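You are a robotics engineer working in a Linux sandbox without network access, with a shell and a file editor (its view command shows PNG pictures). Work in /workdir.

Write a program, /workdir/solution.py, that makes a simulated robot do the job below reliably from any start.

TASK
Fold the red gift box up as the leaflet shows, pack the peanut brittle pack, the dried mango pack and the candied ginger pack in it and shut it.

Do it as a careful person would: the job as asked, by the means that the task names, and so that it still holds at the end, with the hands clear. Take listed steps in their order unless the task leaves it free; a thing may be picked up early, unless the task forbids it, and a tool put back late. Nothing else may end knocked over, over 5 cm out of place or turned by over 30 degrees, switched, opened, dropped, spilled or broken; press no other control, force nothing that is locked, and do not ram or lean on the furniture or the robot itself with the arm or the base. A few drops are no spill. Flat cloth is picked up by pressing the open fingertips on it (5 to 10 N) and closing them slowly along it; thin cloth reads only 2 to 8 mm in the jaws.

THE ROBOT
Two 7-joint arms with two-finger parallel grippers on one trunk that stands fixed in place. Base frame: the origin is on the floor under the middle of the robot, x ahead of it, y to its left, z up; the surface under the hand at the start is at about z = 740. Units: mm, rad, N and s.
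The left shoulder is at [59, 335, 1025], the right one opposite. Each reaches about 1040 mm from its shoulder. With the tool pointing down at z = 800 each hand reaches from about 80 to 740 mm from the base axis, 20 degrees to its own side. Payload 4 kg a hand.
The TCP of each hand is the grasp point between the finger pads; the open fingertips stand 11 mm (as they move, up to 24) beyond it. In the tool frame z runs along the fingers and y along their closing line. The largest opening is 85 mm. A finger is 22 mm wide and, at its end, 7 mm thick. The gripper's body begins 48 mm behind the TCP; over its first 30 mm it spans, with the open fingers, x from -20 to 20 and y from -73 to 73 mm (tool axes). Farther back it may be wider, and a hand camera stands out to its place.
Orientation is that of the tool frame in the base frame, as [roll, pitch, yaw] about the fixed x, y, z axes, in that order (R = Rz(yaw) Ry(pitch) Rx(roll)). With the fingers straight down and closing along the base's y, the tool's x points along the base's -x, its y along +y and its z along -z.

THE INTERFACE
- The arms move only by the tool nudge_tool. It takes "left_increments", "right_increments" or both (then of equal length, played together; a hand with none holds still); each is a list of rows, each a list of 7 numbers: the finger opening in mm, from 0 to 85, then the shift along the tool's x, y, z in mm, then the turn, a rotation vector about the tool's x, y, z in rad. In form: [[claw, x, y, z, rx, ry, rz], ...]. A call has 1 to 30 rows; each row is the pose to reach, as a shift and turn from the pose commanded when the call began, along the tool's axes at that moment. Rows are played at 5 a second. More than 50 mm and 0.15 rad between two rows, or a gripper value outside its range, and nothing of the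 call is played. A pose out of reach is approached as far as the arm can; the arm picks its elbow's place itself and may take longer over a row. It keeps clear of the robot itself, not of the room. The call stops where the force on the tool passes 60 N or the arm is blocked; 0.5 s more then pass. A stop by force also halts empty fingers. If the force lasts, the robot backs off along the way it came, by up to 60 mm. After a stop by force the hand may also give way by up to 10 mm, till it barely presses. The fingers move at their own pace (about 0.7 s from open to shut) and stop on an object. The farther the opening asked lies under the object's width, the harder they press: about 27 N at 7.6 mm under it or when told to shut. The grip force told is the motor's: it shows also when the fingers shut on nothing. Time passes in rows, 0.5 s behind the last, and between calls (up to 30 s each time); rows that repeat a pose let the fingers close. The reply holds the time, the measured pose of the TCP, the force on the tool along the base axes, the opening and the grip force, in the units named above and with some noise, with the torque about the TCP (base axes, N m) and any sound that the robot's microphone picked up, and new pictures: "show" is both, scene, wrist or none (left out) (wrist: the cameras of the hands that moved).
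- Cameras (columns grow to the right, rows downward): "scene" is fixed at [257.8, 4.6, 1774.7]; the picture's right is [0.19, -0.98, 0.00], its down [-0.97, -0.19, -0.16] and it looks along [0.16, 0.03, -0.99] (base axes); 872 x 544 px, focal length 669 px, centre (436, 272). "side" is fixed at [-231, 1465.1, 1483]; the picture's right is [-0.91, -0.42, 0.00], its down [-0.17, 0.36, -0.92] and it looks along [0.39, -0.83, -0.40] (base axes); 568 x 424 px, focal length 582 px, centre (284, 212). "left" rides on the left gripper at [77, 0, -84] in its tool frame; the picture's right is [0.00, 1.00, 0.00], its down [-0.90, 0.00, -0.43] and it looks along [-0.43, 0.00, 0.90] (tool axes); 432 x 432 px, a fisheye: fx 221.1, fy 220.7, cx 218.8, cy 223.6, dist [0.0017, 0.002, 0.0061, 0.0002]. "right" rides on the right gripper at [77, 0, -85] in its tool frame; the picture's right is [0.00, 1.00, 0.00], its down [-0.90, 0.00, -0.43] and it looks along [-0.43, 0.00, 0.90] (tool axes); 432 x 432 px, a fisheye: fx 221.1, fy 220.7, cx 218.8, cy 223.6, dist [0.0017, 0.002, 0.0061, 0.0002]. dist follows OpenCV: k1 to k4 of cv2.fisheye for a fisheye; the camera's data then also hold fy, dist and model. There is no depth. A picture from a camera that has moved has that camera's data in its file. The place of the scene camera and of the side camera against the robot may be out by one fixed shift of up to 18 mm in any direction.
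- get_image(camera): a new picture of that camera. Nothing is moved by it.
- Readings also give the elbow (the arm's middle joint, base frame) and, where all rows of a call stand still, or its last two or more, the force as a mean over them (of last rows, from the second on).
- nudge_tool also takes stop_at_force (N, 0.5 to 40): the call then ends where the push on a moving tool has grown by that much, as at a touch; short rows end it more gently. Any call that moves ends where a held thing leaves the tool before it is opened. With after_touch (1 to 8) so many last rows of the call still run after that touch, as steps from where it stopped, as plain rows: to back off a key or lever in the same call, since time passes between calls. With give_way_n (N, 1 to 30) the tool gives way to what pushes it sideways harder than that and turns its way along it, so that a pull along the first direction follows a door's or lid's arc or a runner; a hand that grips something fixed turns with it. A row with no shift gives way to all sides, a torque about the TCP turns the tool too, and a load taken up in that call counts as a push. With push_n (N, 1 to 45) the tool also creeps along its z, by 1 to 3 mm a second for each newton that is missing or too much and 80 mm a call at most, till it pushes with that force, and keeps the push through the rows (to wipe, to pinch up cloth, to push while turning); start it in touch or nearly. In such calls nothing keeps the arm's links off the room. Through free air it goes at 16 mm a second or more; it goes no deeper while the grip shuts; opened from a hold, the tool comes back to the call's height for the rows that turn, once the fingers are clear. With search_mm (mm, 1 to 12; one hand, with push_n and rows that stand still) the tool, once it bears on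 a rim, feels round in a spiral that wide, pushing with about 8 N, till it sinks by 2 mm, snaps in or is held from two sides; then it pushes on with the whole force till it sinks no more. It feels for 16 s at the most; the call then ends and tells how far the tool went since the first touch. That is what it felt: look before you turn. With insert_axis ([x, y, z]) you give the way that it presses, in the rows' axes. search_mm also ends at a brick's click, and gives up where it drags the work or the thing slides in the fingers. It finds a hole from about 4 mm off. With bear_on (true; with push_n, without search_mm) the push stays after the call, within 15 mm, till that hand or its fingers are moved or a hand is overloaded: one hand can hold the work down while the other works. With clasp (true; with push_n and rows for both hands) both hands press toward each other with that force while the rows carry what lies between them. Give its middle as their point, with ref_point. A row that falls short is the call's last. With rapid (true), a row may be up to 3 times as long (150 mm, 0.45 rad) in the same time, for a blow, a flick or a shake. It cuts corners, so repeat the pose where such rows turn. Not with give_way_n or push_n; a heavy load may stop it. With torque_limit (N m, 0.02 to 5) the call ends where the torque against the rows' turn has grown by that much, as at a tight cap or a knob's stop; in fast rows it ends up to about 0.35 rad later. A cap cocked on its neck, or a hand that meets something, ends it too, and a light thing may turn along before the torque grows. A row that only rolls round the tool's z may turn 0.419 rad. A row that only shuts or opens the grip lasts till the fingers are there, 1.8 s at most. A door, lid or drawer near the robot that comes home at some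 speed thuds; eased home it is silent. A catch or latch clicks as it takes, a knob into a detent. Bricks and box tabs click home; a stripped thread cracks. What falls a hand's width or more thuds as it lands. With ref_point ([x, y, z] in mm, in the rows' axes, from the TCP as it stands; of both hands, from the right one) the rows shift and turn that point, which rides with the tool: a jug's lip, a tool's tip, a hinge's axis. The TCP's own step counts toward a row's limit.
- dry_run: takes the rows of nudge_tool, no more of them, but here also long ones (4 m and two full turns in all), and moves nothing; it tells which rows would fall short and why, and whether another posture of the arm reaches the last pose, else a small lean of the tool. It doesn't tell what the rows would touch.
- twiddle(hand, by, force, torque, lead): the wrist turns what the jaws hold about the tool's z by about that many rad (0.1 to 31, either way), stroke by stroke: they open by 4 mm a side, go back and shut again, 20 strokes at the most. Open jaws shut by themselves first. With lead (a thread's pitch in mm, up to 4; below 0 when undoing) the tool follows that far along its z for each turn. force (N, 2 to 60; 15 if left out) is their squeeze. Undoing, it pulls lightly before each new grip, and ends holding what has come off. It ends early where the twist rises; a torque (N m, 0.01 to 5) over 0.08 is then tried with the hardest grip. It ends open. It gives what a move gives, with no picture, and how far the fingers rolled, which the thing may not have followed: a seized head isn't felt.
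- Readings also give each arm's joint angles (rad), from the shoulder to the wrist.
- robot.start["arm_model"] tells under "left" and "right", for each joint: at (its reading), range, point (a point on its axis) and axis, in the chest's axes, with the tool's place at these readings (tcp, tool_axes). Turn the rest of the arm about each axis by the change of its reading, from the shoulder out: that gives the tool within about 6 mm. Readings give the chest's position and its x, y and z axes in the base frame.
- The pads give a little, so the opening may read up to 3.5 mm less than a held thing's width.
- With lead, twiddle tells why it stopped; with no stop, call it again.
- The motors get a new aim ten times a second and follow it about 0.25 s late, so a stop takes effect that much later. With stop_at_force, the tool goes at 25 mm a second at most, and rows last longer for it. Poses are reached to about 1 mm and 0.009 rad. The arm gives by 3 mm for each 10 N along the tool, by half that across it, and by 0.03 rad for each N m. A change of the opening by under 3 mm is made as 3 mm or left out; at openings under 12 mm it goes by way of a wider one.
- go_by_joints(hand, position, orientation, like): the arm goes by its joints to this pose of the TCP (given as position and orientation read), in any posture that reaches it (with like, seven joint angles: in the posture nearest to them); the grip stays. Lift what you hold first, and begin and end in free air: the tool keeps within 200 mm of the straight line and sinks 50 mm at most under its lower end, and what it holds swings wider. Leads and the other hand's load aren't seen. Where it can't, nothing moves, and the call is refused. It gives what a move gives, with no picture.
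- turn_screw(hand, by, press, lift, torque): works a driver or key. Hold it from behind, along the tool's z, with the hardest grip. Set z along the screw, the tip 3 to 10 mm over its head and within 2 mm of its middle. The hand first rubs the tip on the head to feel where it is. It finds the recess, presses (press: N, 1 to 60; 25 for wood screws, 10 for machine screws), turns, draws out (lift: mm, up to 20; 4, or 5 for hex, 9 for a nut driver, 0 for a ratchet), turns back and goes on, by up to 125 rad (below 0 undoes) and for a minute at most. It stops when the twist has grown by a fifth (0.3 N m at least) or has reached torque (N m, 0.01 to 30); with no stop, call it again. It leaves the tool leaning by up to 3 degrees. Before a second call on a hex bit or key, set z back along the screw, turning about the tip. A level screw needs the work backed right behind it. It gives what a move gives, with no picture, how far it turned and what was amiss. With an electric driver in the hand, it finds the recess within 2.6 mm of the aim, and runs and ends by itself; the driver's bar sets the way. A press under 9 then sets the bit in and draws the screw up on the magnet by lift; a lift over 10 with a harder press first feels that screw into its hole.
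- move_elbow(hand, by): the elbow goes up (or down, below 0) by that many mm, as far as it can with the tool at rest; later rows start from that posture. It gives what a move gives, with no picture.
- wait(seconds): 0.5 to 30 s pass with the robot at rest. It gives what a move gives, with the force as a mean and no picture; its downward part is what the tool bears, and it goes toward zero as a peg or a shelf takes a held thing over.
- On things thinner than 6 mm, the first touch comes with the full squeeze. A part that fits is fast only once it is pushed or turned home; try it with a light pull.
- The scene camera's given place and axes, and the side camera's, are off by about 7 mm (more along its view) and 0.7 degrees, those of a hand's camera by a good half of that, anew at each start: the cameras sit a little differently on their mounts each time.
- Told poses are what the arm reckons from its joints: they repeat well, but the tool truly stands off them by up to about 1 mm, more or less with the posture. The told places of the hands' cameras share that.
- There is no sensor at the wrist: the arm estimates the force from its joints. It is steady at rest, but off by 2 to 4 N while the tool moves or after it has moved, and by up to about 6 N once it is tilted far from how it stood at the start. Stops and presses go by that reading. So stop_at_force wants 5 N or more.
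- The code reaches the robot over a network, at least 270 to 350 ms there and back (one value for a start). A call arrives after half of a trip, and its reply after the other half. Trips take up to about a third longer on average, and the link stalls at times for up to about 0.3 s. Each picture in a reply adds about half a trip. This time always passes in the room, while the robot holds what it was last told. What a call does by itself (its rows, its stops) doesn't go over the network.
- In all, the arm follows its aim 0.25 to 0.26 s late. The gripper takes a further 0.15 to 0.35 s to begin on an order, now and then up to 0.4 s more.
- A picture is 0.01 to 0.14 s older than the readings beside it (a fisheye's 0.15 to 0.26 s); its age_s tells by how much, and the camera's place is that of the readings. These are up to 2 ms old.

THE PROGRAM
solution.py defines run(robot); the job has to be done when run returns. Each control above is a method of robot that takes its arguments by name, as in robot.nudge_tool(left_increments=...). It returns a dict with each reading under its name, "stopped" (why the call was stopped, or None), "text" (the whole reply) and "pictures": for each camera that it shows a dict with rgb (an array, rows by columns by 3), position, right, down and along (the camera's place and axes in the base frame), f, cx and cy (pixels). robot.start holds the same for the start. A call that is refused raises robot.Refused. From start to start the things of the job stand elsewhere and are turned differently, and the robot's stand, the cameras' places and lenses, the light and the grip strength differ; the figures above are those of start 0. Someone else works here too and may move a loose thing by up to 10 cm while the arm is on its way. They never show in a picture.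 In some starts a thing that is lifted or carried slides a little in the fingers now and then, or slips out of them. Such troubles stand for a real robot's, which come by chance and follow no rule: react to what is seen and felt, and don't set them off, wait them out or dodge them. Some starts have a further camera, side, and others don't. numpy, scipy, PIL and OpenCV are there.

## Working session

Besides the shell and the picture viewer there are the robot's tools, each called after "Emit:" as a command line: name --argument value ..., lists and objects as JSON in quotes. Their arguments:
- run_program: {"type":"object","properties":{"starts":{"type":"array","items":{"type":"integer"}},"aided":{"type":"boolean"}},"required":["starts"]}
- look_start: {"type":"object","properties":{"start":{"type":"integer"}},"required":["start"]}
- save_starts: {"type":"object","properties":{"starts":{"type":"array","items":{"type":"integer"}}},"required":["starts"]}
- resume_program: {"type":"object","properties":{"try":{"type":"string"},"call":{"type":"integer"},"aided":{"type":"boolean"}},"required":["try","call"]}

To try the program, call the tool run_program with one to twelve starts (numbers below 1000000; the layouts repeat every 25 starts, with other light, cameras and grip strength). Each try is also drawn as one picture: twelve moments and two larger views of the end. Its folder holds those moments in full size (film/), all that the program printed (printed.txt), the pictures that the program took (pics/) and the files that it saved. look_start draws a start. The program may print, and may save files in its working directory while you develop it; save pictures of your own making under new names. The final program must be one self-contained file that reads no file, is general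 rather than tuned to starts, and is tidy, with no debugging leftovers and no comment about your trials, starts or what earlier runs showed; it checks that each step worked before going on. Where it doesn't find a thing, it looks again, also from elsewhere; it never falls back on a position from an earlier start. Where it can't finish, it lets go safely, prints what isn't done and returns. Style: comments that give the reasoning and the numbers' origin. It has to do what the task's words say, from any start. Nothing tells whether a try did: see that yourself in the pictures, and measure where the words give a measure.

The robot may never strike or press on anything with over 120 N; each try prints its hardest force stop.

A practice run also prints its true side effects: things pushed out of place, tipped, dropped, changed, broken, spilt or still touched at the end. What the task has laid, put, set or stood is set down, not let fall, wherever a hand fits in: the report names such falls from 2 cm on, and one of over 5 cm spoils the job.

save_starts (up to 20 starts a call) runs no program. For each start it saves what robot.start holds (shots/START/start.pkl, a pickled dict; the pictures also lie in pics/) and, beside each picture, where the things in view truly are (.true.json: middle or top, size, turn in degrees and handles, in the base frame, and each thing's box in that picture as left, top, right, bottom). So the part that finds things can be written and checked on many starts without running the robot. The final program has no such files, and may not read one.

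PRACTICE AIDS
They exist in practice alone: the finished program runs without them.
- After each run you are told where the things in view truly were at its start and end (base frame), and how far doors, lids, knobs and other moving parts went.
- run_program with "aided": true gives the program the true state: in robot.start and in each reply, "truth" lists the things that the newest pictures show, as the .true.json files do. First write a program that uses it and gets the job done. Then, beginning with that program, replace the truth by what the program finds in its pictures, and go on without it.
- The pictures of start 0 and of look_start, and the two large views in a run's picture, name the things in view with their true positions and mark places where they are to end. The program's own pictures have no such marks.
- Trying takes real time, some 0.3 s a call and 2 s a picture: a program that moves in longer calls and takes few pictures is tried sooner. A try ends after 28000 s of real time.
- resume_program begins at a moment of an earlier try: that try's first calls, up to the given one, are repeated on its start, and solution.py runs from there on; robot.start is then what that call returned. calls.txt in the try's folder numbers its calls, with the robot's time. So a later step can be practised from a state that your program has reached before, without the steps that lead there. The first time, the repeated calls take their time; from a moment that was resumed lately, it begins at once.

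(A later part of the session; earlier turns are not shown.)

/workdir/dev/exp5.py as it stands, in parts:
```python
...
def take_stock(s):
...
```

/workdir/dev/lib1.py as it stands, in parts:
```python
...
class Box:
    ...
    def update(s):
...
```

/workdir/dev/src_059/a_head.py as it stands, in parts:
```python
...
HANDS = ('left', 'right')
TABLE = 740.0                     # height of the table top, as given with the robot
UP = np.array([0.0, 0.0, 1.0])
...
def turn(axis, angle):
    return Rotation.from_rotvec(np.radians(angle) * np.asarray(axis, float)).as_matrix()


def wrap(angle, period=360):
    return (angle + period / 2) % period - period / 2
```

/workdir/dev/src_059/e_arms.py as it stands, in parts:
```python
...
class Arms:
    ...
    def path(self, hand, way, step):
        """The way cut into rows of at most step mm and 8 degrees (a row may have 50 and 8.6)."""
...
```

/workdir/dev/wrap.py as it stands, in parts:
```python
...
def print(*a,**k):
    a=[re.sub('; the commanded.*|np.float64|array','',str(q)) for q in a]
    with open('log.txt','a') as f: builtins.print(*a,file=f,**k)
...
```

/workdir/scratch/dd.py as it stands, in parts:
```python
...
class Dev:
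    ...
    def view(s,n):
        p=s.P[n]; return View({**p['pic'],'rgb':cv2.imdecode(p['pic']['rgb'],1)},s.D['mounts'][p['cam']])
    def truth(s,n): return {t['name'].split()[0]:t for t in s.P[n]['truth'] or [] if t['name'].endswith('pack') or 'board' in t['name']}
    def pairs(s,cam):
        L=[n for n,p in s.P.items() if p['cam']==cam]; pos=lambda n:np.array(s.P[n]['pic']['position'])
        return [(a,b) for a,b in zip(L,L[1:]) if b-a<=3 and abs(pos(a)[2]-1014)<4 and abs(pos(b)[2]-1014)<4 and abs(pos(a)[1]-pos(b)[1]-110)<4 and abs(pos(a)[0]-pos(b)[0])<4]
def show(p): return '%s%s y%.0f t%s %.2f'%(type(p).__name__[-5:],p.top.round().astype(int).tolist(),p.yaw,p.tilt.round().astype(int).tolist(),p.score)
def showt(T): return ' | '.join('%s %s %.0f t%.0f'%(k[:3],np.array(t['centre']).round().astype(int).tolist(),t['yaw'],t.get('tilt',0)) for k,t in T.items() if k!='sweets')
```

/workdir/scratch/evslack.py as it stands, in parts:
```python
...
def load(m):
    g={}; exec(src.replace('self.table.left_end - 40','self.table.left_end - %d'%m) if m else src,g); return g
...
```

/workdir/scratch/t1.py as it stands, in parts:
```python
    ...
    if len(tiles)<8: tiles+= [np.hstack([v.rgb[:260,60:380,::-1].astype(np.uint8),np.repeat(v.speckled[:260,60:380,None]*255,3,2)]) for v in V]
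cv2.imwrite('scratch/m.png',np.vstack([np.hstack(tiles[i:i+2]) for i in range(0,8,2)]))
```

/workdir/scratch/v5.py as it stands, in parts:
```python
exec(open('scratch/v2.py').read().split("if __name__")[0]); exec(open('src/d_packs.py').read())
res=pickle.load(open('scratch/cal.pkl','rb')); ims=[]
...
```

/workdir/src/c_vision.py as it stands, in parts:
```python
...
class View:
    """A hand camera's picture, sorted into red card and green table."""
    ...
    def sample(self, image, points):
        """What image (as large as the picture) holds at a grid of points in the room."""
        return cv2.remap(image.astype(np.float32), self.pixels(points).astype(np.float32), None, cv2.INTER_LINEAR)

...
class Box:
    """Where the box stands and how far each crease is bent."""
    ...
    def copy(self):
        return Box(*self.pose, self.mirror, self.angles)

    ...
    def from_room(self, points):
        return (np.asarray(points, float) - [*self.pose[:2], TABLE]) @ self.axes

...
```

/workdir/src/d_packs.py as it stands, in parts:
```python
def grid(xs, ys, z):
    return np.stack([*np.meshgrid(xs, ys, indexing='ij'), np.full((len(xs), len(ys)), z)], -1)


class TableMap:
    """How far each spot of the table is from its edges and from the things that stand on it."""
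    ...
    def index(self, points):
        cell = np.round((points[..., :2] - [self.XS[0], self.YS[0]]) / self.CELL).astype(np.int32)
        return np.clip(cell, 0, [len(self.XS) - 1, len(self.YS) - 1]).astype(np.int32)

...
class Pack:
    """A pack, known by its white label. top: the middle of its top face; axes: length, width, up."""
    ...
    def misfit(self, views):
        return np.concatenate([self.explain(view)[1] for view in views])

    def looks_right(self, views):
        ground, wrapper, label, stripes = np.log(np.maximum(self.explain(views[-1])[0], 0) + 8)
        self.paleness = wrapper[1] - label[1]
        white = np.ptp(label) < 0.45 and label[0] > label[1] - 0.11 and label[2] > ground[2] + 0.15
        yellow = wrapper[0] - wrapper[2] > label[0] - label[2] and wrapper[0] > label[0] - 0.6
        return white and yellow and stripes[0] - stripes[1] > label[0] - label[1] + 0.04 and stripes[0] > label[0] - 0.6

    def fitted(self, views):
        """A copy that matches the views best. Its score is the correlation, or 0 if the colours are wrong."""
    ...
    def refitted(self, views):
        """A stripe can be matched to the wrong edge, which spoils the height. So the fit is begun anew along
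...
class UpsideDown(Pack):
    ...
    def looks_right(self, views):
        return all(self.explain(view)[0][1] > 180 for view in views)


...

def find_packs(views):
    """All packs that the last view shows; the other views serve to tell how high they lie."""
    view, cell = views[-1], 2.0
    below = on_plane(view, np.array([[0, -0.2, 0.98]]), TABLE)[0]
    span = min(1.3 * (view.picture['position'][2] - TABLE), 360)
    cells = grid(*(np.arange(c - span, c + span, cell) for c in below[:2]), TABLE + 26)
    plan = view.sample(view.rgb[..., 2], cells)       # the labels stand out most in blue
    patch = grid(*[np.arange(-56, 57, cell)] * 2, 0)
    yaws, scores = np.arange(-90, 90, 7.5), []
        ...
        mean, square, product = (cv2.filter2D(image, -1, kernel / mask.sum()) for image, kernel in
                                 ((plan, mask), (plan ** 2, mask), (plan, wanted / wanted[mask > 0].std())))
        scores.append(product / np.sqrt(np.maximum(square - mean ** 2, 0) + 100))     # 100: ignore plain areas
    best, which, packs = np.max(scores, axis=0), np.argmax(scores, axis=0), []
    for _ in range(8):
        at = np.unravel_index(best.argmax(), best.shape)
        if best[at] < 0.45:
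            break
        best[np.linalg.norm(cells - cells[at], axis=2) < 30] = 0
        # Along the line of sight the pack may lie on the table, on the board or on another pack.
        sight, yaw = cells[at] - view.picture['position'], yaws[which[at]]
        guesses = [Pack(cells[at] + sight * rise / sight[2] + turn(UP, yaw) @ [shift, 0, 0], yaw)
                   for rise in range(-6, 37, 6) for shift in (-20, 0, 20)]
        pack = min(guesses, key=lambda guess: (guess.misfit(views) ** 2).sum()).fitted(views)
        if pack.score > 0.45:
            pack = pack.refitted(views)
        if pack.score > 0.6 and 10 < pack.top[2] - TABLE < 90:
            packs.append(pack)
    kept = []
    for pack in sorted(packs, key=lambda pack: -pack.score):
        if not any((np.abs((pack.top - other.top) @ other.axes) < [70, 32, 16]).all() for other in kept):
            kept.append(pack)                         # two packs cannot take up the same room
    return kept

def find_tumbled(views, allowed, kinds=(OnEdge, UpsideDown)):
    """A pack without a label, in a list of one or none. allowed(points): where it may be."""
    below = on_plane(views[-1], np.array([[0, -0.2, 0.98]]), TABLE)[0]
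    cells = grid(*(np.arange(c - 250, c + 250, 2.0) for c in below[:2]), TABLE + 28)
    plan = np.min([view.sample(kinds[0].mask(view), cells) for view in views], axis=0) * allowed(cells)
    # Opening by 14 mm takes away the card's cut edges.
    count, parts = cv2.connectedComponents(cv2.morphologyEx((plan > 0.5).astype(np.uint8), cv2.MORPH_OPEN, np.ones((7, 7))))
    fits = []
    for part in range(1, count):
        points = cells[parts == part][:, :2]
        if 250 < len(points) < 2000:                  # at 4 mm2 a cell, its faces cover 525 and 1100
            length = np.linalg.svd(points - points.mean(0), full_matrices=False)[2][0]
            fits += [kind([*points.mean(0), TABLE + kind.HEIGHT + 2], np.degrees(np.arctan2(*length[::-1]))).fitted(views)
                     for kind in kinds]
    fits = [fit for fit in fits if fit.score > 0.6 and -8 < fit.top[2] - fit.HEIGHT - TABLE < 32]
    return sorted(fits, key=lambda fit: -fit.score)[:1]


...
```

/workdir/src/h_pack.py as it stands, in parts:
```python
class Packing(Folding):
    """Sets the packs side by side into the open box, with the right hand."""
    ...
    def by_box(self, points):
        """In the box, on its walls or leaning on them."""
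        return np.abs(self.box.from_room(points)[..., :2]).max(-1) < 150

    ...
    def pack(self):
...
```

```bash
cd /workdir && for r in runs/064*; do echo == $r; grep -v '^ c\|TEXT' $r/log.txt | cut -c1-200; done
```

```text
== runs/064_start205
c25 0 3 p z18 t0 P0.78 | d z18 t0 P0.81 | c z18 t0 P0.73
packing: DROP
c45 0 3 p z18 t0 P0.77 | d z18 t0 P0.80 | c z18 t0 P0.71
drag [-12  16   0]
  STOP c47 drag 1 (right hand): the force on the tool changed by as much as 
c59 0 3 p z18 t0 P0.77 | d z18 t0 P0.80 | c z18 t0 P0.72
packing: DROP
c79 0 3 p z18 t0 P0.79 | d z25 t17 P0.77 e[-7, 2, 6] y0 | c z18 t0 P0.71
packing: DROP
c111 0 2 p z18 t0 P0.62 e[1, -1, -5] y6 | d z38 t0 B0.75 e[-18, -3, 14] y-1 | c z18 t0 MISSED
packing: the pack is not in the fingers
c140 0 2 p z18 t0 P0.76 | d z38 t0 P0.68 | c z18 t0 P0.68 e[18, -8, 21] y2
packing: DROP
c162 0 3 p z18 t0 P0.80 | d z25 t17 P0.72 | c z18 t0 P0.68
drag [ -4 -12   0]
  STOP c164 drag 1 (right hand): the force on the tool changed by as much as 
c176 0 3 p z18 t0 P0.79 | d z24 t16 P0.73 | c z18 t0 P0.74
packing: DROP
c208 0 2 p z18 t0 P0.64 | d z38 t0 B0.61 e[13, 11, 13] y9 | c z18 t0 MISSED
packing: the pack is not where it was seen
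c232 0 1 p z18 t0 P0.63 | d z38 t0 MISSED | c z18 t0 MISSED
  STOP c238 carry 3 (right hand): the held thing left the tool
packing: stopped in row 3 (right hand): the held thing left the tool
  STOP c239 put_down 1 (right hand): the force on the tool changed by as much as 
c251 0 3 p z18 t0 P0.78 | d z17 t7 P0.73 | c z18 t0 P0.70
c276 1 2 p z18 t0 P0.75 | d[49, -12, 13] t0 P*0.94 | c z18 t0 P0.71
drag [-8 12  0]
  STOP c278 drag 1 (right hand): the force on the tool changed by as much as 
c290 1 2 p z18 t0 P0.73 | d[49, -12, 13] t0 P*0.94 | c z18 t0 P0.71
c313 2 1 p[-13, -8, 13] t0 P*0.92 | d[49, -12, 13] t0 P*0.93 | c z18 t0 P0.67 e[-5, -2, 5] y1
c335 3 0 p[9, -9, 13] t0 P*0.81 | d[51, -12, 13] t0 P*0.91 | c[-56, -14, 13] t0 P*0.95
placed [([-56., -15.,  21.]), ([ 52., -12.,  22.]), ([ 9., -9., 22.])]
end c335 t714 elbow (485.8, 'pick') end 788.0
== runs/064_start209
c25 0 3 p z18 t0 P0.82 | d z18 t0 P0.83 | c z18 t0 P0.75
  STOP c32 carry 4 (right hand): the held thing left the tool
packing: stopped in row 4 (right hand): the held thing left the tool
c44 0 3 p z18 t0 P0.79 | d z18 t0 P0.81 | c z18 t0 P0.75
drag [0 8 0]
  STOP c46 drag 1 (right hand): the force on the tool changed by as much as 
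c58 0 3 p z18 t0 P0.79 | d z18 t0 P0.82 | c z18 t0 P0.75
packing: DROP
c78 0 3 p z10 t180 MISSED | d z18 t0 P0.83 | c z18 t0 P0.77
packing: the pack is not where it was seen
c90 0 3 p z10 t180 MISSED | d z18 t0 P0.82 | c z18 t0 P0.77
packing: the pack is not where it was seen
c118 0 3 p z10 t180 U0.98 | d z18 t0 P0.83 | c z18 t0 P0.79
  STOP c125 carry 1 (right hand): the held thing left the tool
packing: stopped in row 1 (right hand): the held thing left the tool
c137 0 3 p z10 t180 MISSED | d z18 t0 P0.84 | c z18 t0 P0.75
packing: the pack is not where it was seen
c161 0 3 p z10 t180 U0.98 | d z18 t0 P0.84 | c z18 t0 P0.78
packing: DROP
c189 0 3 p z10 t180 MISSED | d z10 t180 MISSED | c z18 t0 P0.84
packing: the pack is not where it was seen
c209 0 3 p z10 t180 MISSED | d z10 t180 MISSED | c z18 t0 P0.84
packing: the pack is not where it was seen
c233 0 2 p z10 t180 MISSED | d z10 t180 MISSED | c z18 t0 P0.85
packing: the pack is not where it was seen
c259 0 2 p z10 t180 MISSED | d z10 t180 MISSED | c z18 t0 P0.84
packing: the pack is not where it was seen
c283 0 1 p z10 t180 MISSED | d z10 t180 MISSED | c z18 t0 P0.84
c320 1 1 p z10 t180 MISSED | d z10 t180 MISSED | c[48, -8, 13] t0 P*0.96
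packing: the pack is not where it was seen
c346 1 2 p z10 t180 MISSED | d z10 t180 MISSED | c[48, -8, 13] t0 P*0.96
packing: the pack is not where it was seen
c372 1 1 p z10 t180 MISSED | d z10 t180 MISSED | c[48, -8, 13] t0 P*0.96
packing: the pack is not where it was seen
c396 1 1 p z10 t180 MISSED | d z10 t180 MISSED | c[48, -8, 13] t0 P*0.97
packing: the pack is not where it was seen
c423 1 1 p z10 t180 MISSED | d z10 t180 MISSED | c[48, -8, 13] t0 P*0.97
packing: the pack is not where it was seen
FAILED Failed('packing')
end c425 t1030 elbow (428.1, 'left_away') end 737.0
== runs/064_start214
c25 0 3 p z18 t0 P0.81 | d z18 t0 P0.87 | c z18 t0 P0.84 e[0, 0, -6] y0
packing: DROP
c45 0 3 p z18 t0 P0.82 | d z18 t0 P0.85 | c z18 t0 P0.85 e[0, 0, -6] y0
drag [-16   0   0]
  STOP c47 drag 1 (right hand): the force on the tool changed by as much as 
c59 0 3 p z18 t0 P0.80 | d z18 t0 P0.86 | c z18 t0 P0.83 e[0, 1, -6] y0
packing: DROP
c79 0 3 p z18 t0 P0.78 | d z18 t0 P0.84 | c z18 t0 P0.83 e[0, 0, -4] y0
drag [-16   0   0]
  STOP c81 drag 1 (right hand): the force on the tool changed by as much as 
c93 0 3 p z18 t0 P0.78 | d z18 t0 P0.87 | c z18 t0 P0.84 e[0, 1, -6] y0
packing: DROP
c121 0 3 p z29 t90 MISSED | d z18 t0 P0.88 | c z18 t0 P0.75 e[-1, 2, -6] y0
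  STOP c125 pick 1 (right hand): the force on the tool changed by as much as 
packing: a jaw has come down on something
c136 0 3 p z18 t0 P0.74 e[0, 1, -11] y0 | d z18 t0 P0.85 e[0, -1, -5] y-0 | c z18 t0 P0.76 e[-1, 3, -9] y1
drag [-20   0   0]
  STOP c138 drag 1 (right hand): the force on the tool changed by as much as 
c150 0 3 p z18 t0 P0.79 e[-1, 0, -6] y0 | d z18 t0 P0.88 | c z18 t0 P0.75 e[-1, 3, -10] y1
packing: DROP
c182 0 3 p z18 t0 B0.82 e[1, -12, 6] y9 | d z38 t0 P0.70 | c z18 t0 P0.70 e[18, -16, 16] y10
packing: the pack is not where it was seen
c206 0 2 p z18 t0 MISSED | d z38 t0 P0.69 | c z18 t0 P0.69 e[17, -16, 17] y9
packing: the pack is not where it was seen
c230 0 3 p z18 t0 B0.83 e[-2, -9, 7] y5 | d z38 t0 P0.69 | c z18 t0 P0.69 e[17, -16, 17] y9
packing: the pack is not where it was seen
c254 0 3 p z18 t0 B0.81 e[-1, -9, 6] y6 | d z38 t0 P0.68 | c z18 t0 P0.68 e[17, -16, 17] y10
packing: the pack is not where it was seen
c280 0 3 p z18 t0 B0.79 e[-2, -9, 7] y6 | d z38 t0 P0.69 | c z18 t0 P0.69 e[18, -16, 17] y10
packing: the pack is not where it was seen
c306 0 3 p z18 t0 B0.81 e[-2, -10, 6] y5 | d z38 t0 P0.67 e[-1, 1, -5] y1 | c z18 t0 P0.67 e[17, -16, 15] y9
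packing: the pack is not where it was seen
c330 0 3 p z18 t0 B0.82 e[-1, -9, 6] y5 | d z38 t0 P0.70 e[0, 1, -5] y1 | c z18 t0 P0.70 e[18, -16, 15] y9
packing: the pack is not where it was seen
c354 0 3 p z18 t0 MISSED | d z38 t0 P0.69 | c z18 t0 P0.60 e[-1, 5, -17] y10
packing: the pack is not where it was seen
c378 0 3 p z18 t0 MISSED | d z38 t0 P0.69 e[0, 1, -5] y1 | c z18 t0 P0.69 e[18, -16, 15] y9
c401 1 2 p z18 t0 P0.71 | d[47, -8, 13] t0 P*0.93 | c z18 t0 P0.72 e[1, 1, -4] y1
drag [-24   0   0]
  STOP c403 drag 1 (right hand): the force on the tool changed by as much as 
FAILED Failed('packing')
end c405 t869 elbow (447.0, 'pick') end 740.0
== runs/064_start217
c25 0 3 p z18 t0 P0.77 | d z18 t0 P0.84 | c z18 t0 P0.82
packing: DROP
c57 0 3 p z29 t90 MISSED | d z18 t0 P0.78 | c z18 t0 P0.77 e[1, -1, 4] y-1
packing: the pack is not where it was seen
c81 0 3 p z29 t90 B0.82 e[3, -3, 2] y5 | d z18 t0 P0.79 | c z18 t0 P0.76 e[0, -1, 7] y-1
drag [24  4  0]
  STOP c83 drag 1 (right hand): the force on the tool changed by as much as 
c107 0 3 p z29 t90 B0.79 | d z18 t0 P0.79 | c z18 t0 P0.76 e[0, -1, 8] y-1
packing: DROP
c139 0 2 p z29 t90 B0.85 e[5, -2, -8] y3 | d z10 t180 MISSED | c z18 t0 P0.72 e[2, -1, 12] y-1
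drag [-16  -4   0]
  STOP c141 drag 1 (right hand): the force on the tool changed by as much as 
c165 0 2 p z29 t90 B0.84 e[5, -2, -9] y2 | d z10 t180 MISSED | c z18 t0 P0.78 e[0, -3, 8] y-1
c200 1 1 p z29 t90 B0.94 e[1, 0, -6] y1 | d z10 t180 MISSED | c[47, -8, 13] t0 P*0.95
c236 2 1 p[-15, -15, 24] t90 E*0.99 | d z10 t180 U0.82 | c[47, -8, 13] t0 P*0.95
c277 2 1 p[1, -15, 24] t90 MISSED | d[-57, -9, 13] t180 U*0.99 | c[47, -8, 13] t0 P*0.93
  STOP c279 make_place 1 (left hand): the force on the tool changed by as much as w
packing: stopped in row 1 (left hand): the force on the tool changed by as much as was asked
c302 2 1 p[1, -14, 24] t90 MISSED | d[-57, -8, 13] t180 U*0.99 | c[48, -7, 13] t0 P*0.94
  STOP c304 make_place 1 (left hand): the force on the tool changed by as much as w
packing: stopped in row 1 (left hand): the force on the tool changed by as much as was asked
c327 2 1 p[1, -15, 24] t90 MISSED | d[-57, -9, 13] t180 U*0.99 | c[48, -8, 13] t0 P*0.93
  STOP c329 make_place 1 (left hand): the force on the tool changed by as much as w
packing: stopped in row 1 (left hand): the force on the tool changed by as much as was asked
c352 2 1 p[2, -15, 24] t90 MISSED | d[-57, -9, 13] t180 U*0.99 | c[48, -8, 13] t0 P*0.94 e[0, -1, -4] y0
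  STOP c354 make_place 1 (left hand): the force on the tool changed by as much as w
packing: stopped in row 1 (left hand): the force on the tool changed by as much as was asked
c377 2 1 p[2, -15, 24] t90 MISSED | d[-57, -9, 13] t180 U*0.99 | c[49, -7, 13] t0 P*0.93 e[0, -1, -4] y0
  STOP c379 make_place 1 (left hand): the force on the tool changed by as much as w
packing: stopped in row 1 (left hand): the force on the tool changed by as much as was asked
c402 2 1 p[1, -15, 24] t90 MISSED | d[-57, -9, 13] t180 U*0.99 | c[49, -8, 13] t0 P*0.93 e[0, -1, -4] y0
packing: the pack is not where it was seen
c426 2 1 p[2, -15, 24] t90 MISSED | d[-56, -9, 13] t180 U*0.99 | c[49, -7, 13] t0 P*0.93
  STOP c428 make_place 1 (left hand): the force on the tool changed by as much as w
packing: stopped in row 1 (left hand): the force on the tool changed by as much as was asked
c451 2 1 p[2, -15, 24] t90 MISSED | d[-57, -9, 13] t180 U*0.99 | c[49, -9, 13] t0 P*0.93
packing: the pack is not where it was seen
c475 2 0 p[2, -15, 24] t90 MISSED | d[-57, -9, 13] t180 U*0.99 | c[49, -8, 13] t0 P*0.94 e[0, -1, -4] y1
packing: no pack was found
c497 2 1 p[2, -15, 24] t90 MISSED | d[-57, -9, 13] t180 U*0.99 | c[49, -8, 13] t0 P*0.93
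packing: the pack is not where it was seen
FAILED Failed('packing')
end c499 t1129 elbow (481.2, 'hover') end 788.0
```

```bash
cd /workdir && cat > scratch/evdrop.py <<'EOF'
import sys; sys.path.insert(0,'/workdir/scratch')
from dd import *
run=sys.argv[1]; lo,hi=int(sys.argv[2]),int(sys.argv[3]); d=Dev(run)
for cam in ('left','right'):
    for a,b in d.pairs(cam):
        if lo<=b<=hi:
            V=[d.view(a),d.view(b)]; F=find_packs(V)
            print(cam,a,b,showt(d.truth(b))); 
            for p in F: print('     ',show(p))
EOF
python3 scratch/evdrop.py 064_start209 60 80; python3 scratch/evdrop.py 064_start209 165 190;  python3 scratch/evdrop.py 064_start214 160 182
```

```text
left 71 73 pea [470, -372, 750] 176 t180 | dri [444, -216, 758] -176 t0 | can [449, -294, 758] -176 t0
      Pack[235, 23, 761] y-90 t[1, 0] 0.60
right 76 78 pea [470, -372, 750] 176 t180 | dri [444, -216, 758] -176 t0 | can [449, -294, 758] -176 t0
      Pack[446, -216, 768] y4 t[-4, 2] 0.83
      Pack[451, -293, 771] y4 t[0, 3] 0.77
      Pack[256, 99, 780] y-90 t[1, 1] 0.65
left 174 176 pea [471, -398, 750] -162 t180 | dri [439, -360, 750] -163 t180 | can [454, -261, 758] 161 t0
      Pack[237, 25, 764] y-91 t[2, 2] 0.60
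right 179 181 pea [471, -398, 750] -162 t180 | dri [439, -360, 750] -163 t180 | can [454, -261, 758] 161 t0
      Pack[455, -260, 768] y-18 t[-5, 1] 0.84
      Pack[256, 98, 780] y-90 t[1, 1] 0.65
      Pack[224, -552, 769] y1 t[-3, -1] 0.63
right 183 185 pea [471, -398, 750] -162 t180 | dri [439, -360, 750] -163 t180 | can [454, -261, 758] 161 t0
      Pack[455, -264, 764] y-18 t[1, 0] 0.61
right 187 189 pea [471, -398, 750] -162 t180 | dri [439, -360, 750] -163 t180 | can [454, -261, 758] 161 t0
      Pack[455, -259, 766] y-18 t[-3, 1] 0.79
      Pack[249, -43, 782] y-89 t[0, 0] 0.63
left 163 165 pea [489, -208, 758] -82 t0 | dri [519, -210, 778] -75 t0 | can [533, -190, 758] -83 t0
right 168 170 pea [489, -208, 758] -82 t0 | dri [519, -210, 778] -75 t0 | can [533, -190, 758] -83 t0
      Pack[520, -210, 784] y-73 t[-1, 2] 0.70
      Pack[258, -28, 767] y-91 t[-5, 0] 0.62
right 172 174 pea [489, -208, 758] -82 t0 | dri [519, -210, 778] -75 t0 | can [533, -190, 758] -83 t0
right 176 178 pea [489, -208, 758] -82 t0 | dri [519, -210, 778] -75 t0 | can [533, -190, 758] -83 t0
right 180 182 pea [489, -208, 758] -82 t0 | dri [519, -210, 778] -75 t0 | can [533, -190, 758] -83 t0
      Pack[318, -94, 819] y-88 t[9, 0] 0.62
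      Pack[271, 90, 768] y-88 t[0, -2] 0.62
```

```bash
cd /workdir && python3 - <<'EOF'
import sys; sys.path.insert(0,'/workdir/scratch')
from dd import *
ims=[]
for run,ns in (('064_start209',(78,181)),('064_start214',(168,170)),('064_start217',(127,129)),):
    d=Dev(run)
    for n in ns:
        n=min(d.P,key=lambda k:abs(k-n)); im=cv2.imdecode(d.P[n]['pic']['rgb'],1)[...,::-1].copy(); cv2.putText(im,'%s %d%s'%(run[-3:],n,d.P[n]['cam'][0]),(3,16),0,0.6,(0,255,255),2); ims.append(im)
cv2.imwrite('scratch/m.png',np.vstack([np.hstack(ims[:3]),np.hstack(ims[3:])]))
EOF
```

```text
(no output)
```

View /workdir/scratch/m.png

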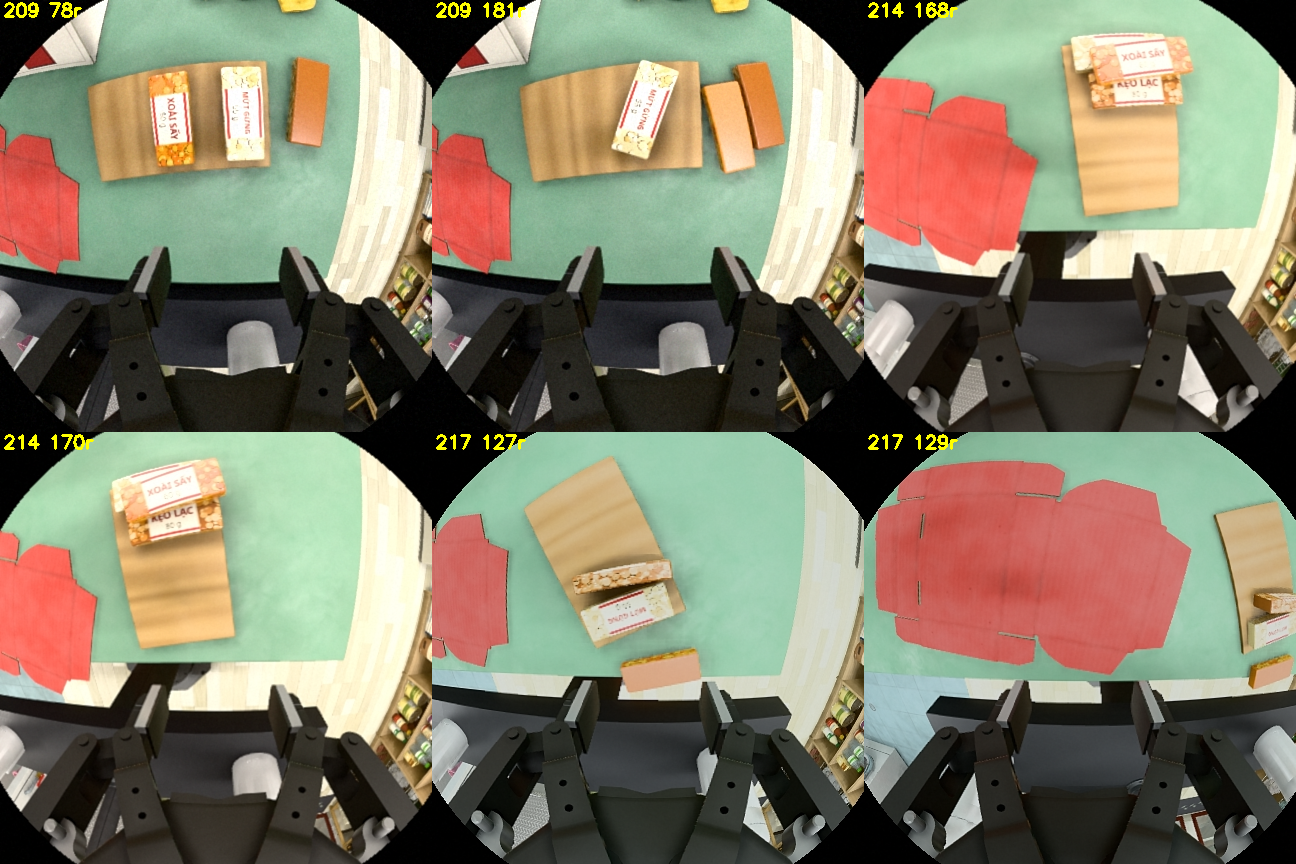

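```bash
cd /workdir && cat > scratch/replay.py <<'EOF'
"""replays take_stock on the stored pictures of aided dev runs: python3 scratch/replay.py 'GLOB' [lo hi]"""
import sys,pickle,glob,os,cv2,time,numpy as np
sys.path.insert(0,'/workdir/scratch')
exec(''.join(open(f).read() for f in sorted(glob.glob('/workdir/src/[a-h]*.py'))))
np.set_printoptions(precision=1,suppress=True,linewidth=170)
def dbg(*a): pass
def show(p): return '%s%s y%.0f t%s %.2f'%(type(p).__name__[-5:],p.top.round().astype(int).tolist(),p.yaw,p.tilt.round().astype(int).tolist(),p.score)
class Run:
    def __init__(s,run):
        s.name=run; s.D=pickle.load(open('/workdir/runs/%s/data.pkl'%run,'rb')); s.P={p['n']:p for p in s.D['pics']}
        s.ck=pickle.load(open('/workdir/runs/%s/ck_pack.pkl'%run,'rb'))
        s.table=TableMap.__new__(TableMap); s.table.__dict__.update(s.ck['table'])
        pairs=[]
        for cam in HANDS:
            L=[n for n,p in s.P.items() if p['cam']==cam and n>s.ck['n']]; pos=lambda n:np.array(s.P[n]['pic']['position'])
            pairs+=[(a,b,cam) for a,b in zip(L,L[1:]) if b-a<=4 and abs(pos(a)[2]-1014)<4 and abs(pos(b)[2]-1014)<4 and abs(pos(a)[1]-pos(b)[1]-110)<4 and abs(pos(a)[0]-pos(b)[0])<4]
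        s.stocks=[]
        for a,b,cam in sorted(pairs):
            if cam=='left': s.stocks.append([(a,b)])
            elif s.stocks: s.stocks[-1].append((a,b))
    def view(s,n):
        p=s.P[n]; return View({**p['pic'],'rgb':cv2.imdecode(p['pic']['rgb'],1)},s.D['mounts'][p['cam']])
    def truth(s,pairs):
        T={}
        for n in sum(pairs,()): T.update({t['name'].split()[0]:t for t in s.P[n]['truth'] or [] if t['name'].endswith('pack') and t['name'].split()[0] in ('peanut','dried','candied')})
        return T
    def job(s,pairs):
        job=Packing.__new__(Packing); job.__dict__.update(s.ck['st']); job.table=s.table; job.doubts=[]
        L=[l for l in s.D['looks'] if l['n']>pairs[0][1]] or s.D['looks'][-1:]; l=L[0]; job.box=Box(*l['pose'],l['mirror'],l['angles'])
        class A:
            def lift_off(self,z): pass
        job.arms=A(); job.hover=job.left_away=lambda *a:None; job.look=lambda **k:None; todo=list(pairs); job.used=0
        def views_over(hand,spot):
            job.used+=1; pair=todo.pop(0) if len(todo)>1 else todo[0]
            return [s.view(n) for n in pair]
        job.views_over=views_over; return job
def judge(job,T,placed,loose):
    found=placed+[p for p,_ in loose]; out=[]; bad=False; used=set()
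    for k,t in T.items():
        top=np.array(t['centre'])+[0,0,21 if 45<t.get('tilt',0)<135 else 10]
        txt='%s%s t%.0f'%(k[0],job.box.from_room(t['centre']).round().astype(int).tolist() if job.by_box(top) else ' z%.0f'%(t['centre'][2]-TABLE),t.get('tilt',0))
        near=min(found,key=lambda p:np.linalg.norm(p.top-top),default=None)
        if near is None or np.linalg.norm(near.top-top)>22: txt+=' MISSED'; bad=True
        else:
            used.add(id(near)); e=(near.top-top)@turn(UP,t['yaw']); txt+=' '+{'Pack':'P','UpsideDown':'U','OnEdge':'E'}.get(type(near).__name__,'B')+'*'*(near in placed)+'%.2f'%near.score
            if np.abs(e[:2]).max()>5 or abs(e[2])>8 or abs(wrap(near.yaw-t['yaw'],180))>5: txt+=' e%s y%.0f'%(e.round().astype(int).tolist(),wrap(near.yaw-t['yaw'],180)); bad=True
        out.append(txt)
    for p in found:
        if id(p) not in used: out.append('FALSE '+show(p)); bad=True
    return bad,' | '.join(out)
def distinct(run):
    seen=[]
    for pairs in run.stocks:
        T=run.truth(pairs); key=np.array([T[k]['centre'] if k in T else [0,0,0] for k in ('peanut','dried','candied')],float)
        if seen and np.abs(key-seen[-1]).max()<3: continue
        seen.append(key); yield pairs,T
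def one(name):
    out=[]; run=Run(name); n=0
    for pairs,T in distinct(run):
        if len(sys.argv)>2 and not int(sys.argv[2])<=pairs[-1][1]<=int(sys.argv[3]): continue
        job=run.job(pairs); placed,loose=job.take_stock(); bad,txt=judge(job,T,placed,loose); n+=1
        odd=any(t.get('tilt',0)>10 or t['centre'][2]>765 for t in T.values())
        if bad or odd: out.append('%s %s c%d %d/%d %s'%('!' if bad else ' ',name[:3]+name[9:],pairs[-1][1],job.used,len(pairs),txt))
    return out,n
if __name__=='__main__':
    from multiprocessing import Pool
    cv2.setNumThreads(1)
    names=[r.split('/')[-2] for g in sys.argv[1].split(',') for r in sorted(glob.glob('/workdir/runs/%s/ck_pack.pkl'%g))]
    with Pool(2) as pool:
        N=0
        for out,n in pool.imap(one,names):
            N+=n
            if out: print('\n'.join(out),flush=True)
    print(N,'stocks')
EOF
export OMP_NUM_THREADS=1 OPENBLAS_NUM_THREADS=1; time python3 scratch/replay.py '064*' 2>&1 | cut -c1-220; grep -l 't180\|t90' runs/0[45]*/log.txt | tr '\n' ' '; ls runs/05[0-6]*/ck_pack.pkl | wc -l
```

```text
! 064205 c79 2/2 p z18 t0 P0.79 | d z25 t17 P0.77 e[-7, 2, 6] y0 | c z18 t0 P0.71
! 064205 c111 5/5 p z18 t0 P0.62 e[1, -1, -5] y6 | d z38 t0 MISSED | c z18 t0 MISSED | FALSE Board[535, -260, 802] y22 t[4, 3] 0.75
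! 064205 c140 5/5 p z18 t0 P0.76 | d z38 t0 P0.68 | c z18 t0 MISSED
  064205 c162 2/2 p z18 t0 P0.80 | d z25 t17 P0.72 | c z18 t0 P0.68
  064205 c176 2/2 p z18 t0 P0.79 | d z24 t16 P0.73 | c z18 t0 P0.74
! 064205 c208 5/5 p z18 t0 P0.64 | d z38 t0 B0.61 e[13, 11, 13] y9 | c z18 t0 MISSED
! 064205 c313 2/2 p[-13, -8, 13] t0 P*0.92 | d[49, -12, 13] t0 P*0.93 | c z18 t0 P0.67 e[-5, -2, 5] y1
! 064209 c78 2/2 p z10 t180 MISSED | d z18 t0 P0.83 | c z18 t0 P0.77 | FALSE Pack[256, 99, 780] y-90 t[1, 1] 0.65
! 064209 c137 2/2 p z10 t180 MISSED | d z18 t0 P0.84 | c z18 t0 P0.75 | FALSE Pack[260, 96, 783] y-89 t[-3, -1] 0.65
! 064209 c189 4/4 p z10 t180 MISSED | d z10 t180 MISSED | c z18 t0 P0.84 | FALSE Pack[256, 98, 780] y-90 t[1, 1] 0.65 | FALSE Pack[249, -43, 782] y-89 t[0, 0] 0.63
! 064209 c320 5/5 p z10 t180 MISSED | d z10 t180 MISSED | c[48, -8, 13] t0 P*0.96 | FALSE Pack[273, 71, 798] y-87 t[-3, -2] 0.64
! 064214 c121 4/4 p z29 t90 MISSED | d z18 t0 P0.88 | c z18 t0 P0.75 | FALSE Pack[523, -166, 759] y-68 t[-1, 0] 0.64
! 064214 c136 2/2 p z18 t0 P0.74 e[0, 1, -11] y0 | d z18 t0 P0.85 | c z18 t0 P0.76 e[-1, 3, -9] y1
! 064214 c150 2/2 p z18 t0 P0.79 | d z18 t0 P0.88 | c z18 t0 P0.75 e[-1, 3, -10] y1
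! 064214 c182 5/5 p z18 t0 B0.82 e[1, -12, 6] y9 | d z38 t0 P0.70 | c z18 t0 MISSED | FALSE Pack[318, -94, 819] y-88 t[9, 0] 0.62
! 064217 c57 5/5 p z29 t90 MISSED | d z18 t0 P0.78 | c z18 t0 P0.77 | FALSE nEdge[277, -127, 813] y92 t[22, -1] 0.88
  064217 c107 5/5 p z29 t90 B0.79 | d z18 t0 P0.79 | c z18 t0 P0.76
! 064217 c139 5/5 p z29 t90 B0.85 e[5, -2, -8] y3 | d z10 t180 MISSED | c z18 t0 P0.72 e[2, -1, 12] y-1
! 064217 c165 5/5 p z29 t90 B0.84 e[5, -2, -9] y2 | d z10 t180 MISSED | c z18 t0 P0.78
! 064217 c200 5/5 p z29 t90 B0.94 | d z10 t180 MISSED | c[47, -8, 13] t0 P*0.95
  064217 c236 5/5 p[-15, -15, 24] t90 E*0.99 | d z10 t180 U0.82 | c[47, -8, 13] t0 P*0.95
! 064217 c277 5/5 p[1, -15, 24] t90 MISSED | d[-57, -9, 13] t180 U*0.99 | c[47, -8, 13] t0 P*0.93 | FALSE nEdge[271, -208, 810] y90 t[13, -2] 0.79
39 stocks
runs/044_start36/log.txt runs/047_start21/log.txt runs/053_start71/log.txt runs/053_start98/log.txt runs/054_start118/log.txt 23
real	4m17.436s
user	7m8.621s
sys	0m0.924s
```

```bash
cd /workdir && cat > scratch/wood.py <<'EOF'
import sys; sys.path.insert(0,'/workdir/scratch')
from replay import *
def chroma(v):
    r,g,b=np.moveaxis(cv2.GaussianBlur(v.rgb,(0,0),0.7)+60,2,0); return np.log(r/g),np.log(b/g),r
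if __name__=='__main__':
  for name,ns in (('064_start209',(181,)),('064_start214',(109,168)),('064_start217',(127,)),('064_start205',(99,)),('044_start36',(9999,)),('047_start21',(9999,)),('053_start71',(9999,)),('053_start98',(9999,)),('054_start118',(9999,))):
    try: run=Run(name)
    except Exception as e: print(name,e); continue
    for n in ns:
        cand=[p for st in run.stocks for p in st[1:2]]
        if not cand: continue
        n=min(cand,key=lambda p:abs(p[1]-n))[1]; v=run.view(n); w,b,r=chroma(v); T={t['name'].split()[0]:t for t in run.P[n]['truth']}
        out=['green %.2f %.2f'%(np.median(w[v.green]),np.median(b[v.green]))]
        for k,t in T.items():
            if k=='sweets': size=np.array(t['size'][:2])*0.45; z=4
            elif k in('peanut','dried','candied') and t.get('tilt',0)>80: size=[45,15 if t['tilt']>135 else 6]; z=10 if t['tilt']>135 else 21
            else: continue
            pts=grid(np.linspace(-1,1,40)*size[0],np.linspace(-1,1,20)*size[1],z)@turn(UP,t['yaw']).T+t['centre']
            q=lambda im:'/'.join('%.2f'%x for x in np.percentile(v.sample(im,pts),[20,50,80]))
            out.append('%s t%.0f w %s b %s'%(k[:3],t.get('tilt',0),q(w),q(b)))
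        print(name[4:],n,' | '.join(out), T.get('sweets',{}).get('size'))
EOF
export OMP_NUM_THREADS=1 OPENBLAS_NUM_THREADS=1; python3 scratch/wood.py
```

```text
start209 181 green -0.19 -0.13 | pea t180 w 0.36/0.39/0.40 b -0.56/-0.49/-0.39 | dri t180 w 0.15/0.20/0.22 b -0.31/-0.25/-0.17 | swe t0 w 0.16/0.18/0.19 b -0.33/-0.31/-0.25 [130.0, 220.0, 8.0]
start214 113 green -0.17 -0.15 | pea t90 w 0.10/0.14/0.20 b -0.31/-0.25/-0.22 | swe t0 w 0.06/0.18/0.20 b -0.35/-0.31/-0.10 [130.0, 220.0, 8.0]
start214 170 green -0.17 -0.15 | swe t0 w 0.14/0.18/0.19 b -0.35/-0.32/-0.18 [130.0, 220.0, 8.0]
start217 127 green -0.21 -0.12 | pea t90 w 0.09/0.14/0.18 b -0.29/-0.22/-0.15 | dri t180 w 0.19/0.19/0.20 b -0.16/-0.16/-0.15 | swe t0 w 0.09/0.12/0.14 b -0.28/-0.24/-0.15 [130.0, 220.0, 8.0]
start205 99 green -0.19 -0.13 | swe t0 w 0.13/0.14/0.15 b -0.28/-0.26/-0.13 [130.0, 220.0, 8.0]
start36 342 green -0.17 -0.15 | swe t0 w 0.13/0.18/0.19 b -0.34/-0.32/-0.20 [130.0, 220.0, 8.0]
start21 394 green -0.26 -0.10 | swe t0 w 0.07/0.08/0.09 b -0.28/-0.27/-0.15 [130.0, 220.0, 8.0]
start71 247 green -0.18 -0.13 | swe t0 w 0.10/0.17/0.18 b -0.31/-0.29/-0.14 [130.0, 220.0, 8.0]
start98 255 green -0.22 -0.08 | swe t0 w 0.07/0.13/0.14 b -0.26/-0.24/-0.12 [130.0, 220.0, 8.0]
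start118 256 green -0.22 -0.09 | swe t0 w 0.11/0.13/0.14 b -0.28/-0.26/-0.20 [130.0, 220.0, 8.0]
```

```bash
cd /workdir && export OMP_NUM_THREADS=1 OPENBLAS_NUM_THREADS=1; python3 - <<'EOF'
import sys; sys.path.insert(0,'/workdir/scratch')
from replay import *
for name,(a,b),after in (('064_start214',(168,170),182),('064_start205',(126,128),140),('064_start205',(97,99),111),('064_start205',(194,196),208)):
    run=Run(name); a,b=min((p for st in run.stocks for p in st[1:]),key=lambda p:abs(p[1]-b)); n=min(k for k in run.P if k>after)
    V=[run.view(a),run.view(b)]; F=find_packs(V); L=run.view(n); T=run.truth([(a,b)])
    print(name,a,b,n,np.round(run.P[n]['pic']['position']),{k:(np.round(t['centre']).tolist(),t['yaw']) for k,t in T.items()})
    for p in F: print('  ',show(p),'->',show(p.refitted(V+[L])),' alone',show(p.fitted([L])))
    t=T['dried']; q=Pack(np.array(t['centre'])+[0,0,10],t['yaw']); print('   truth',show(q.fitted(V)),[round(float(np.sqrt(max(0,1-(q.fitted(V).misfit([v])**2).sum()))),2) for v in V+[L]],q.looks_right(V),q.looks_right([L]))
EOF
```

```text
064_start214 168 170 184 [ 320. -170.  978.] {'peanut': ([489.0, -208.0, 758.0], -82.0), 'dried': ([519.0, -210.0, 778.0], -75.0), 'candied': ([533.0, -190.0, 758.0], -83.0)}
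   Pack[520, -210, 784] y-73 t[-1, 2] 0.70 -> Pack[519, -210, 786] y-73 t[-1, 3] 0.66  alone Pack[513, -208, 793] y-70 t[0, 6] 0.58
   Pack[258, -28, 767] y-91 t[-5, 0] 0.62 -> Pack[259, -29, 767] y-90 t[-6, 0] 0.53  alone Pack[263, -36, 777] y-89 t[-1, -3] 0.25
   truth Pack[520, -210, 785] y-73 t[-1, 4] 0.69 [0.7, 0.69, 0.56] True True
064_start205 126 128 142 [ 558. -262.  970.] {'peanut': ([486.0, -243.0, 758.0], -156.0), 'dried': ([525.0, -276.0, 778.0], -158.0), 'candied': ([547.0, -275.0, 758.0], -159.0)}
   Pack[486, -242, 770] y26 t[5, -2] 0.76 -> Pack[486, -242, 770] y26 t[5, -2] 0.66  alone Pack[487, -242, 770] y26 t[1, 1] 0.39
   Pack[527, -274, 789] y23 t[-1, 0] 0.68 -> Pack[527, -274, 789] y23 t[-1, 0] 0.64  alone Pack[527, -274, 789] y23 t[-1, 0] 0.52
   truth Pack[526, -275, 789] y-157 t[0, 1] 0.72 [0.74, 0.69, 0.62] True True
064_start205 97 99 113 [ 564. -249.  986.] {'peanut': ([486.0, -243.0, 758.0], -156.0), 'dried': ([520.0, -270.0, 778.0], -157.0), 'candied': ([547.0, -274.0, 758.0], -159.0)}
   Pack[485, -242, 763] y30 t[0, 1] 0.62 -> Pack[485, -242, 763] y30 t[-1, 1] 0.53  alone Pack[487, -241, 766] y31 t[-5, 2] 0.28
   truth Pack[521, -269, 789] y-156 t[-1, 2] 0.67 [0.74, 0.61, 0.62] True True
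064_start205 194 196 210 [ 571. -230.  984.] {'peanut': ([486.0, -243.0, 758.0], -156.0), 'dried': ([553.0, -237.0, 778.0], -143.0), 'candied': ([551.0, -277.0, 758.0], -158.0)}
   truth Pack[554, -237, 788] y-143 t[0, 1] 0.64 [0.67, 0.62, 0.54] True True
```

```bash
cd /workdir && export OMP_NUM_THREADS=1 OPENBLAS_NUM_THREADS=1; python3 - <<'EOF'
import sys; sys.path.insert(0,'/workdir/scratch')
from replay import *
import replay,inspect
src=open('src/d_packs.py').read(); src=src[src.index('def find_packs'):src.index('def find_tumbled')]
src=src.replace("        if pack.score > 0.45:","        print('     seed',cells[at].round(),yaw,'%.2f'%b0,show(pack))\n        if pack.score > 0.45:").replace("        best[np.linalg","        b0=best[at]\n        best[np.linalg")
exec(src,replay.__dict__)
ims=[]
for name,(a,b) in (('064_start205',(97,99)),('064_start205',(194,196))):
    run=Run(name); V=[run.view(a),run.view(b)]; T=run.truth([(a,b)])
    print(name,a,b,{k:(np.round(t['centre']).tolist(),t['yaw']) for k,t in T.items()}); replay.find_packs(V)
    for v in V:
        ims.append(v.sample(v.rgb,grid(np.arange(620,420,-0.6),np.arange(-160,-360,-0.6),TABLE+48))[...,::-1])
cv2.imwrite('scratch/m.png',np.hstack(ims).astype(np.uint8))
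EOF
```

```text
064_start205 97 99 {'peanut': ([486.0, -243.0, 758.0], -156.0), 'dried': ([520.0, -270.0, 778.0], -157.0), 'candied': ([547.0, -274.0, 758.0], -159.0)}
     seed [ 429. -589.  766.] 22.5 0.61 Pack[432, -577, 770] y31 t[2, -7] 0.00
     seed [ 275. -293.  766.] -90.0 0.60 Pack[296, -267, 787] y-90 t[0, 0] 0.00
     seed [ 275. -225.  766.] -90.0 0.59 Pack[316, -224, 808] y-88 t[3, -2] 0.00
     seed [601.  55. 766.] -60.0 0.58 Pack[601, 50, 771] y-57 t[-3, 3] 0.00
     seed [ 467. -253.  766.] 30.0 0.58 Pack[485, -242, 767] y30 t[0, 0] 0.61
     seed [ 523. -277.  766.] 22.5 0.58 Pack[522, -274, 784] y23 t[0, 0] 0.00
     seed [275. -19. 766.] -90.0 0.56 Pack[279, -20, 771] y-91 t[0, 1] 0.00
     seed [ 261. -525.  766.] 0.0 0.54 Pack[285, -520, 769] y1 t[-3, -1] 0.00
064_start205 194 196 {'peanut': ([486.0, -243.0, 758.0], -156.0), 'dried': ([553.0, -237.0, 778.0], -143.0), 'candied': ([551.0, -277.0, 758.0], -158.0)}
     seed [ 467. -253.  766.] 30.0 0.70 Pack[467, -253, 766] y30 t[0, 0] 0.59
     seed [ 429. -589.  766.] 22.5 0.64 Pack[430, -583, 767] y30 t[-2, -5] 0.00
     seed [ 273. -297.  766.] -90.0 0.60 Pack[277, -275, 769] y-89 t[0, -1] 0.00
     seed [ 275. -235.  766.] -90.0 0.59 Pack[282, -215, 773] y-90 t[0, 1] 0.00
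     seed [ 557. -235.  766.] 37.5 0.58 Pack[554, -234, 792] y38 t[1, 0] 0.58
     seed [599.  47. 766.] -60.0 0.57 Pack[600, 43, 769] y-56 t[-4, 4] 0.00
     seed [275. -17. 766.] -90.0 0.55 Pack[278, -17, 769] y-90 t[0, 1] 0.00
     seed [ 275. -205.  766.] -90.0 0.53 Pack[318, -226, 810] y-88 t[3, -2] 0.00
```

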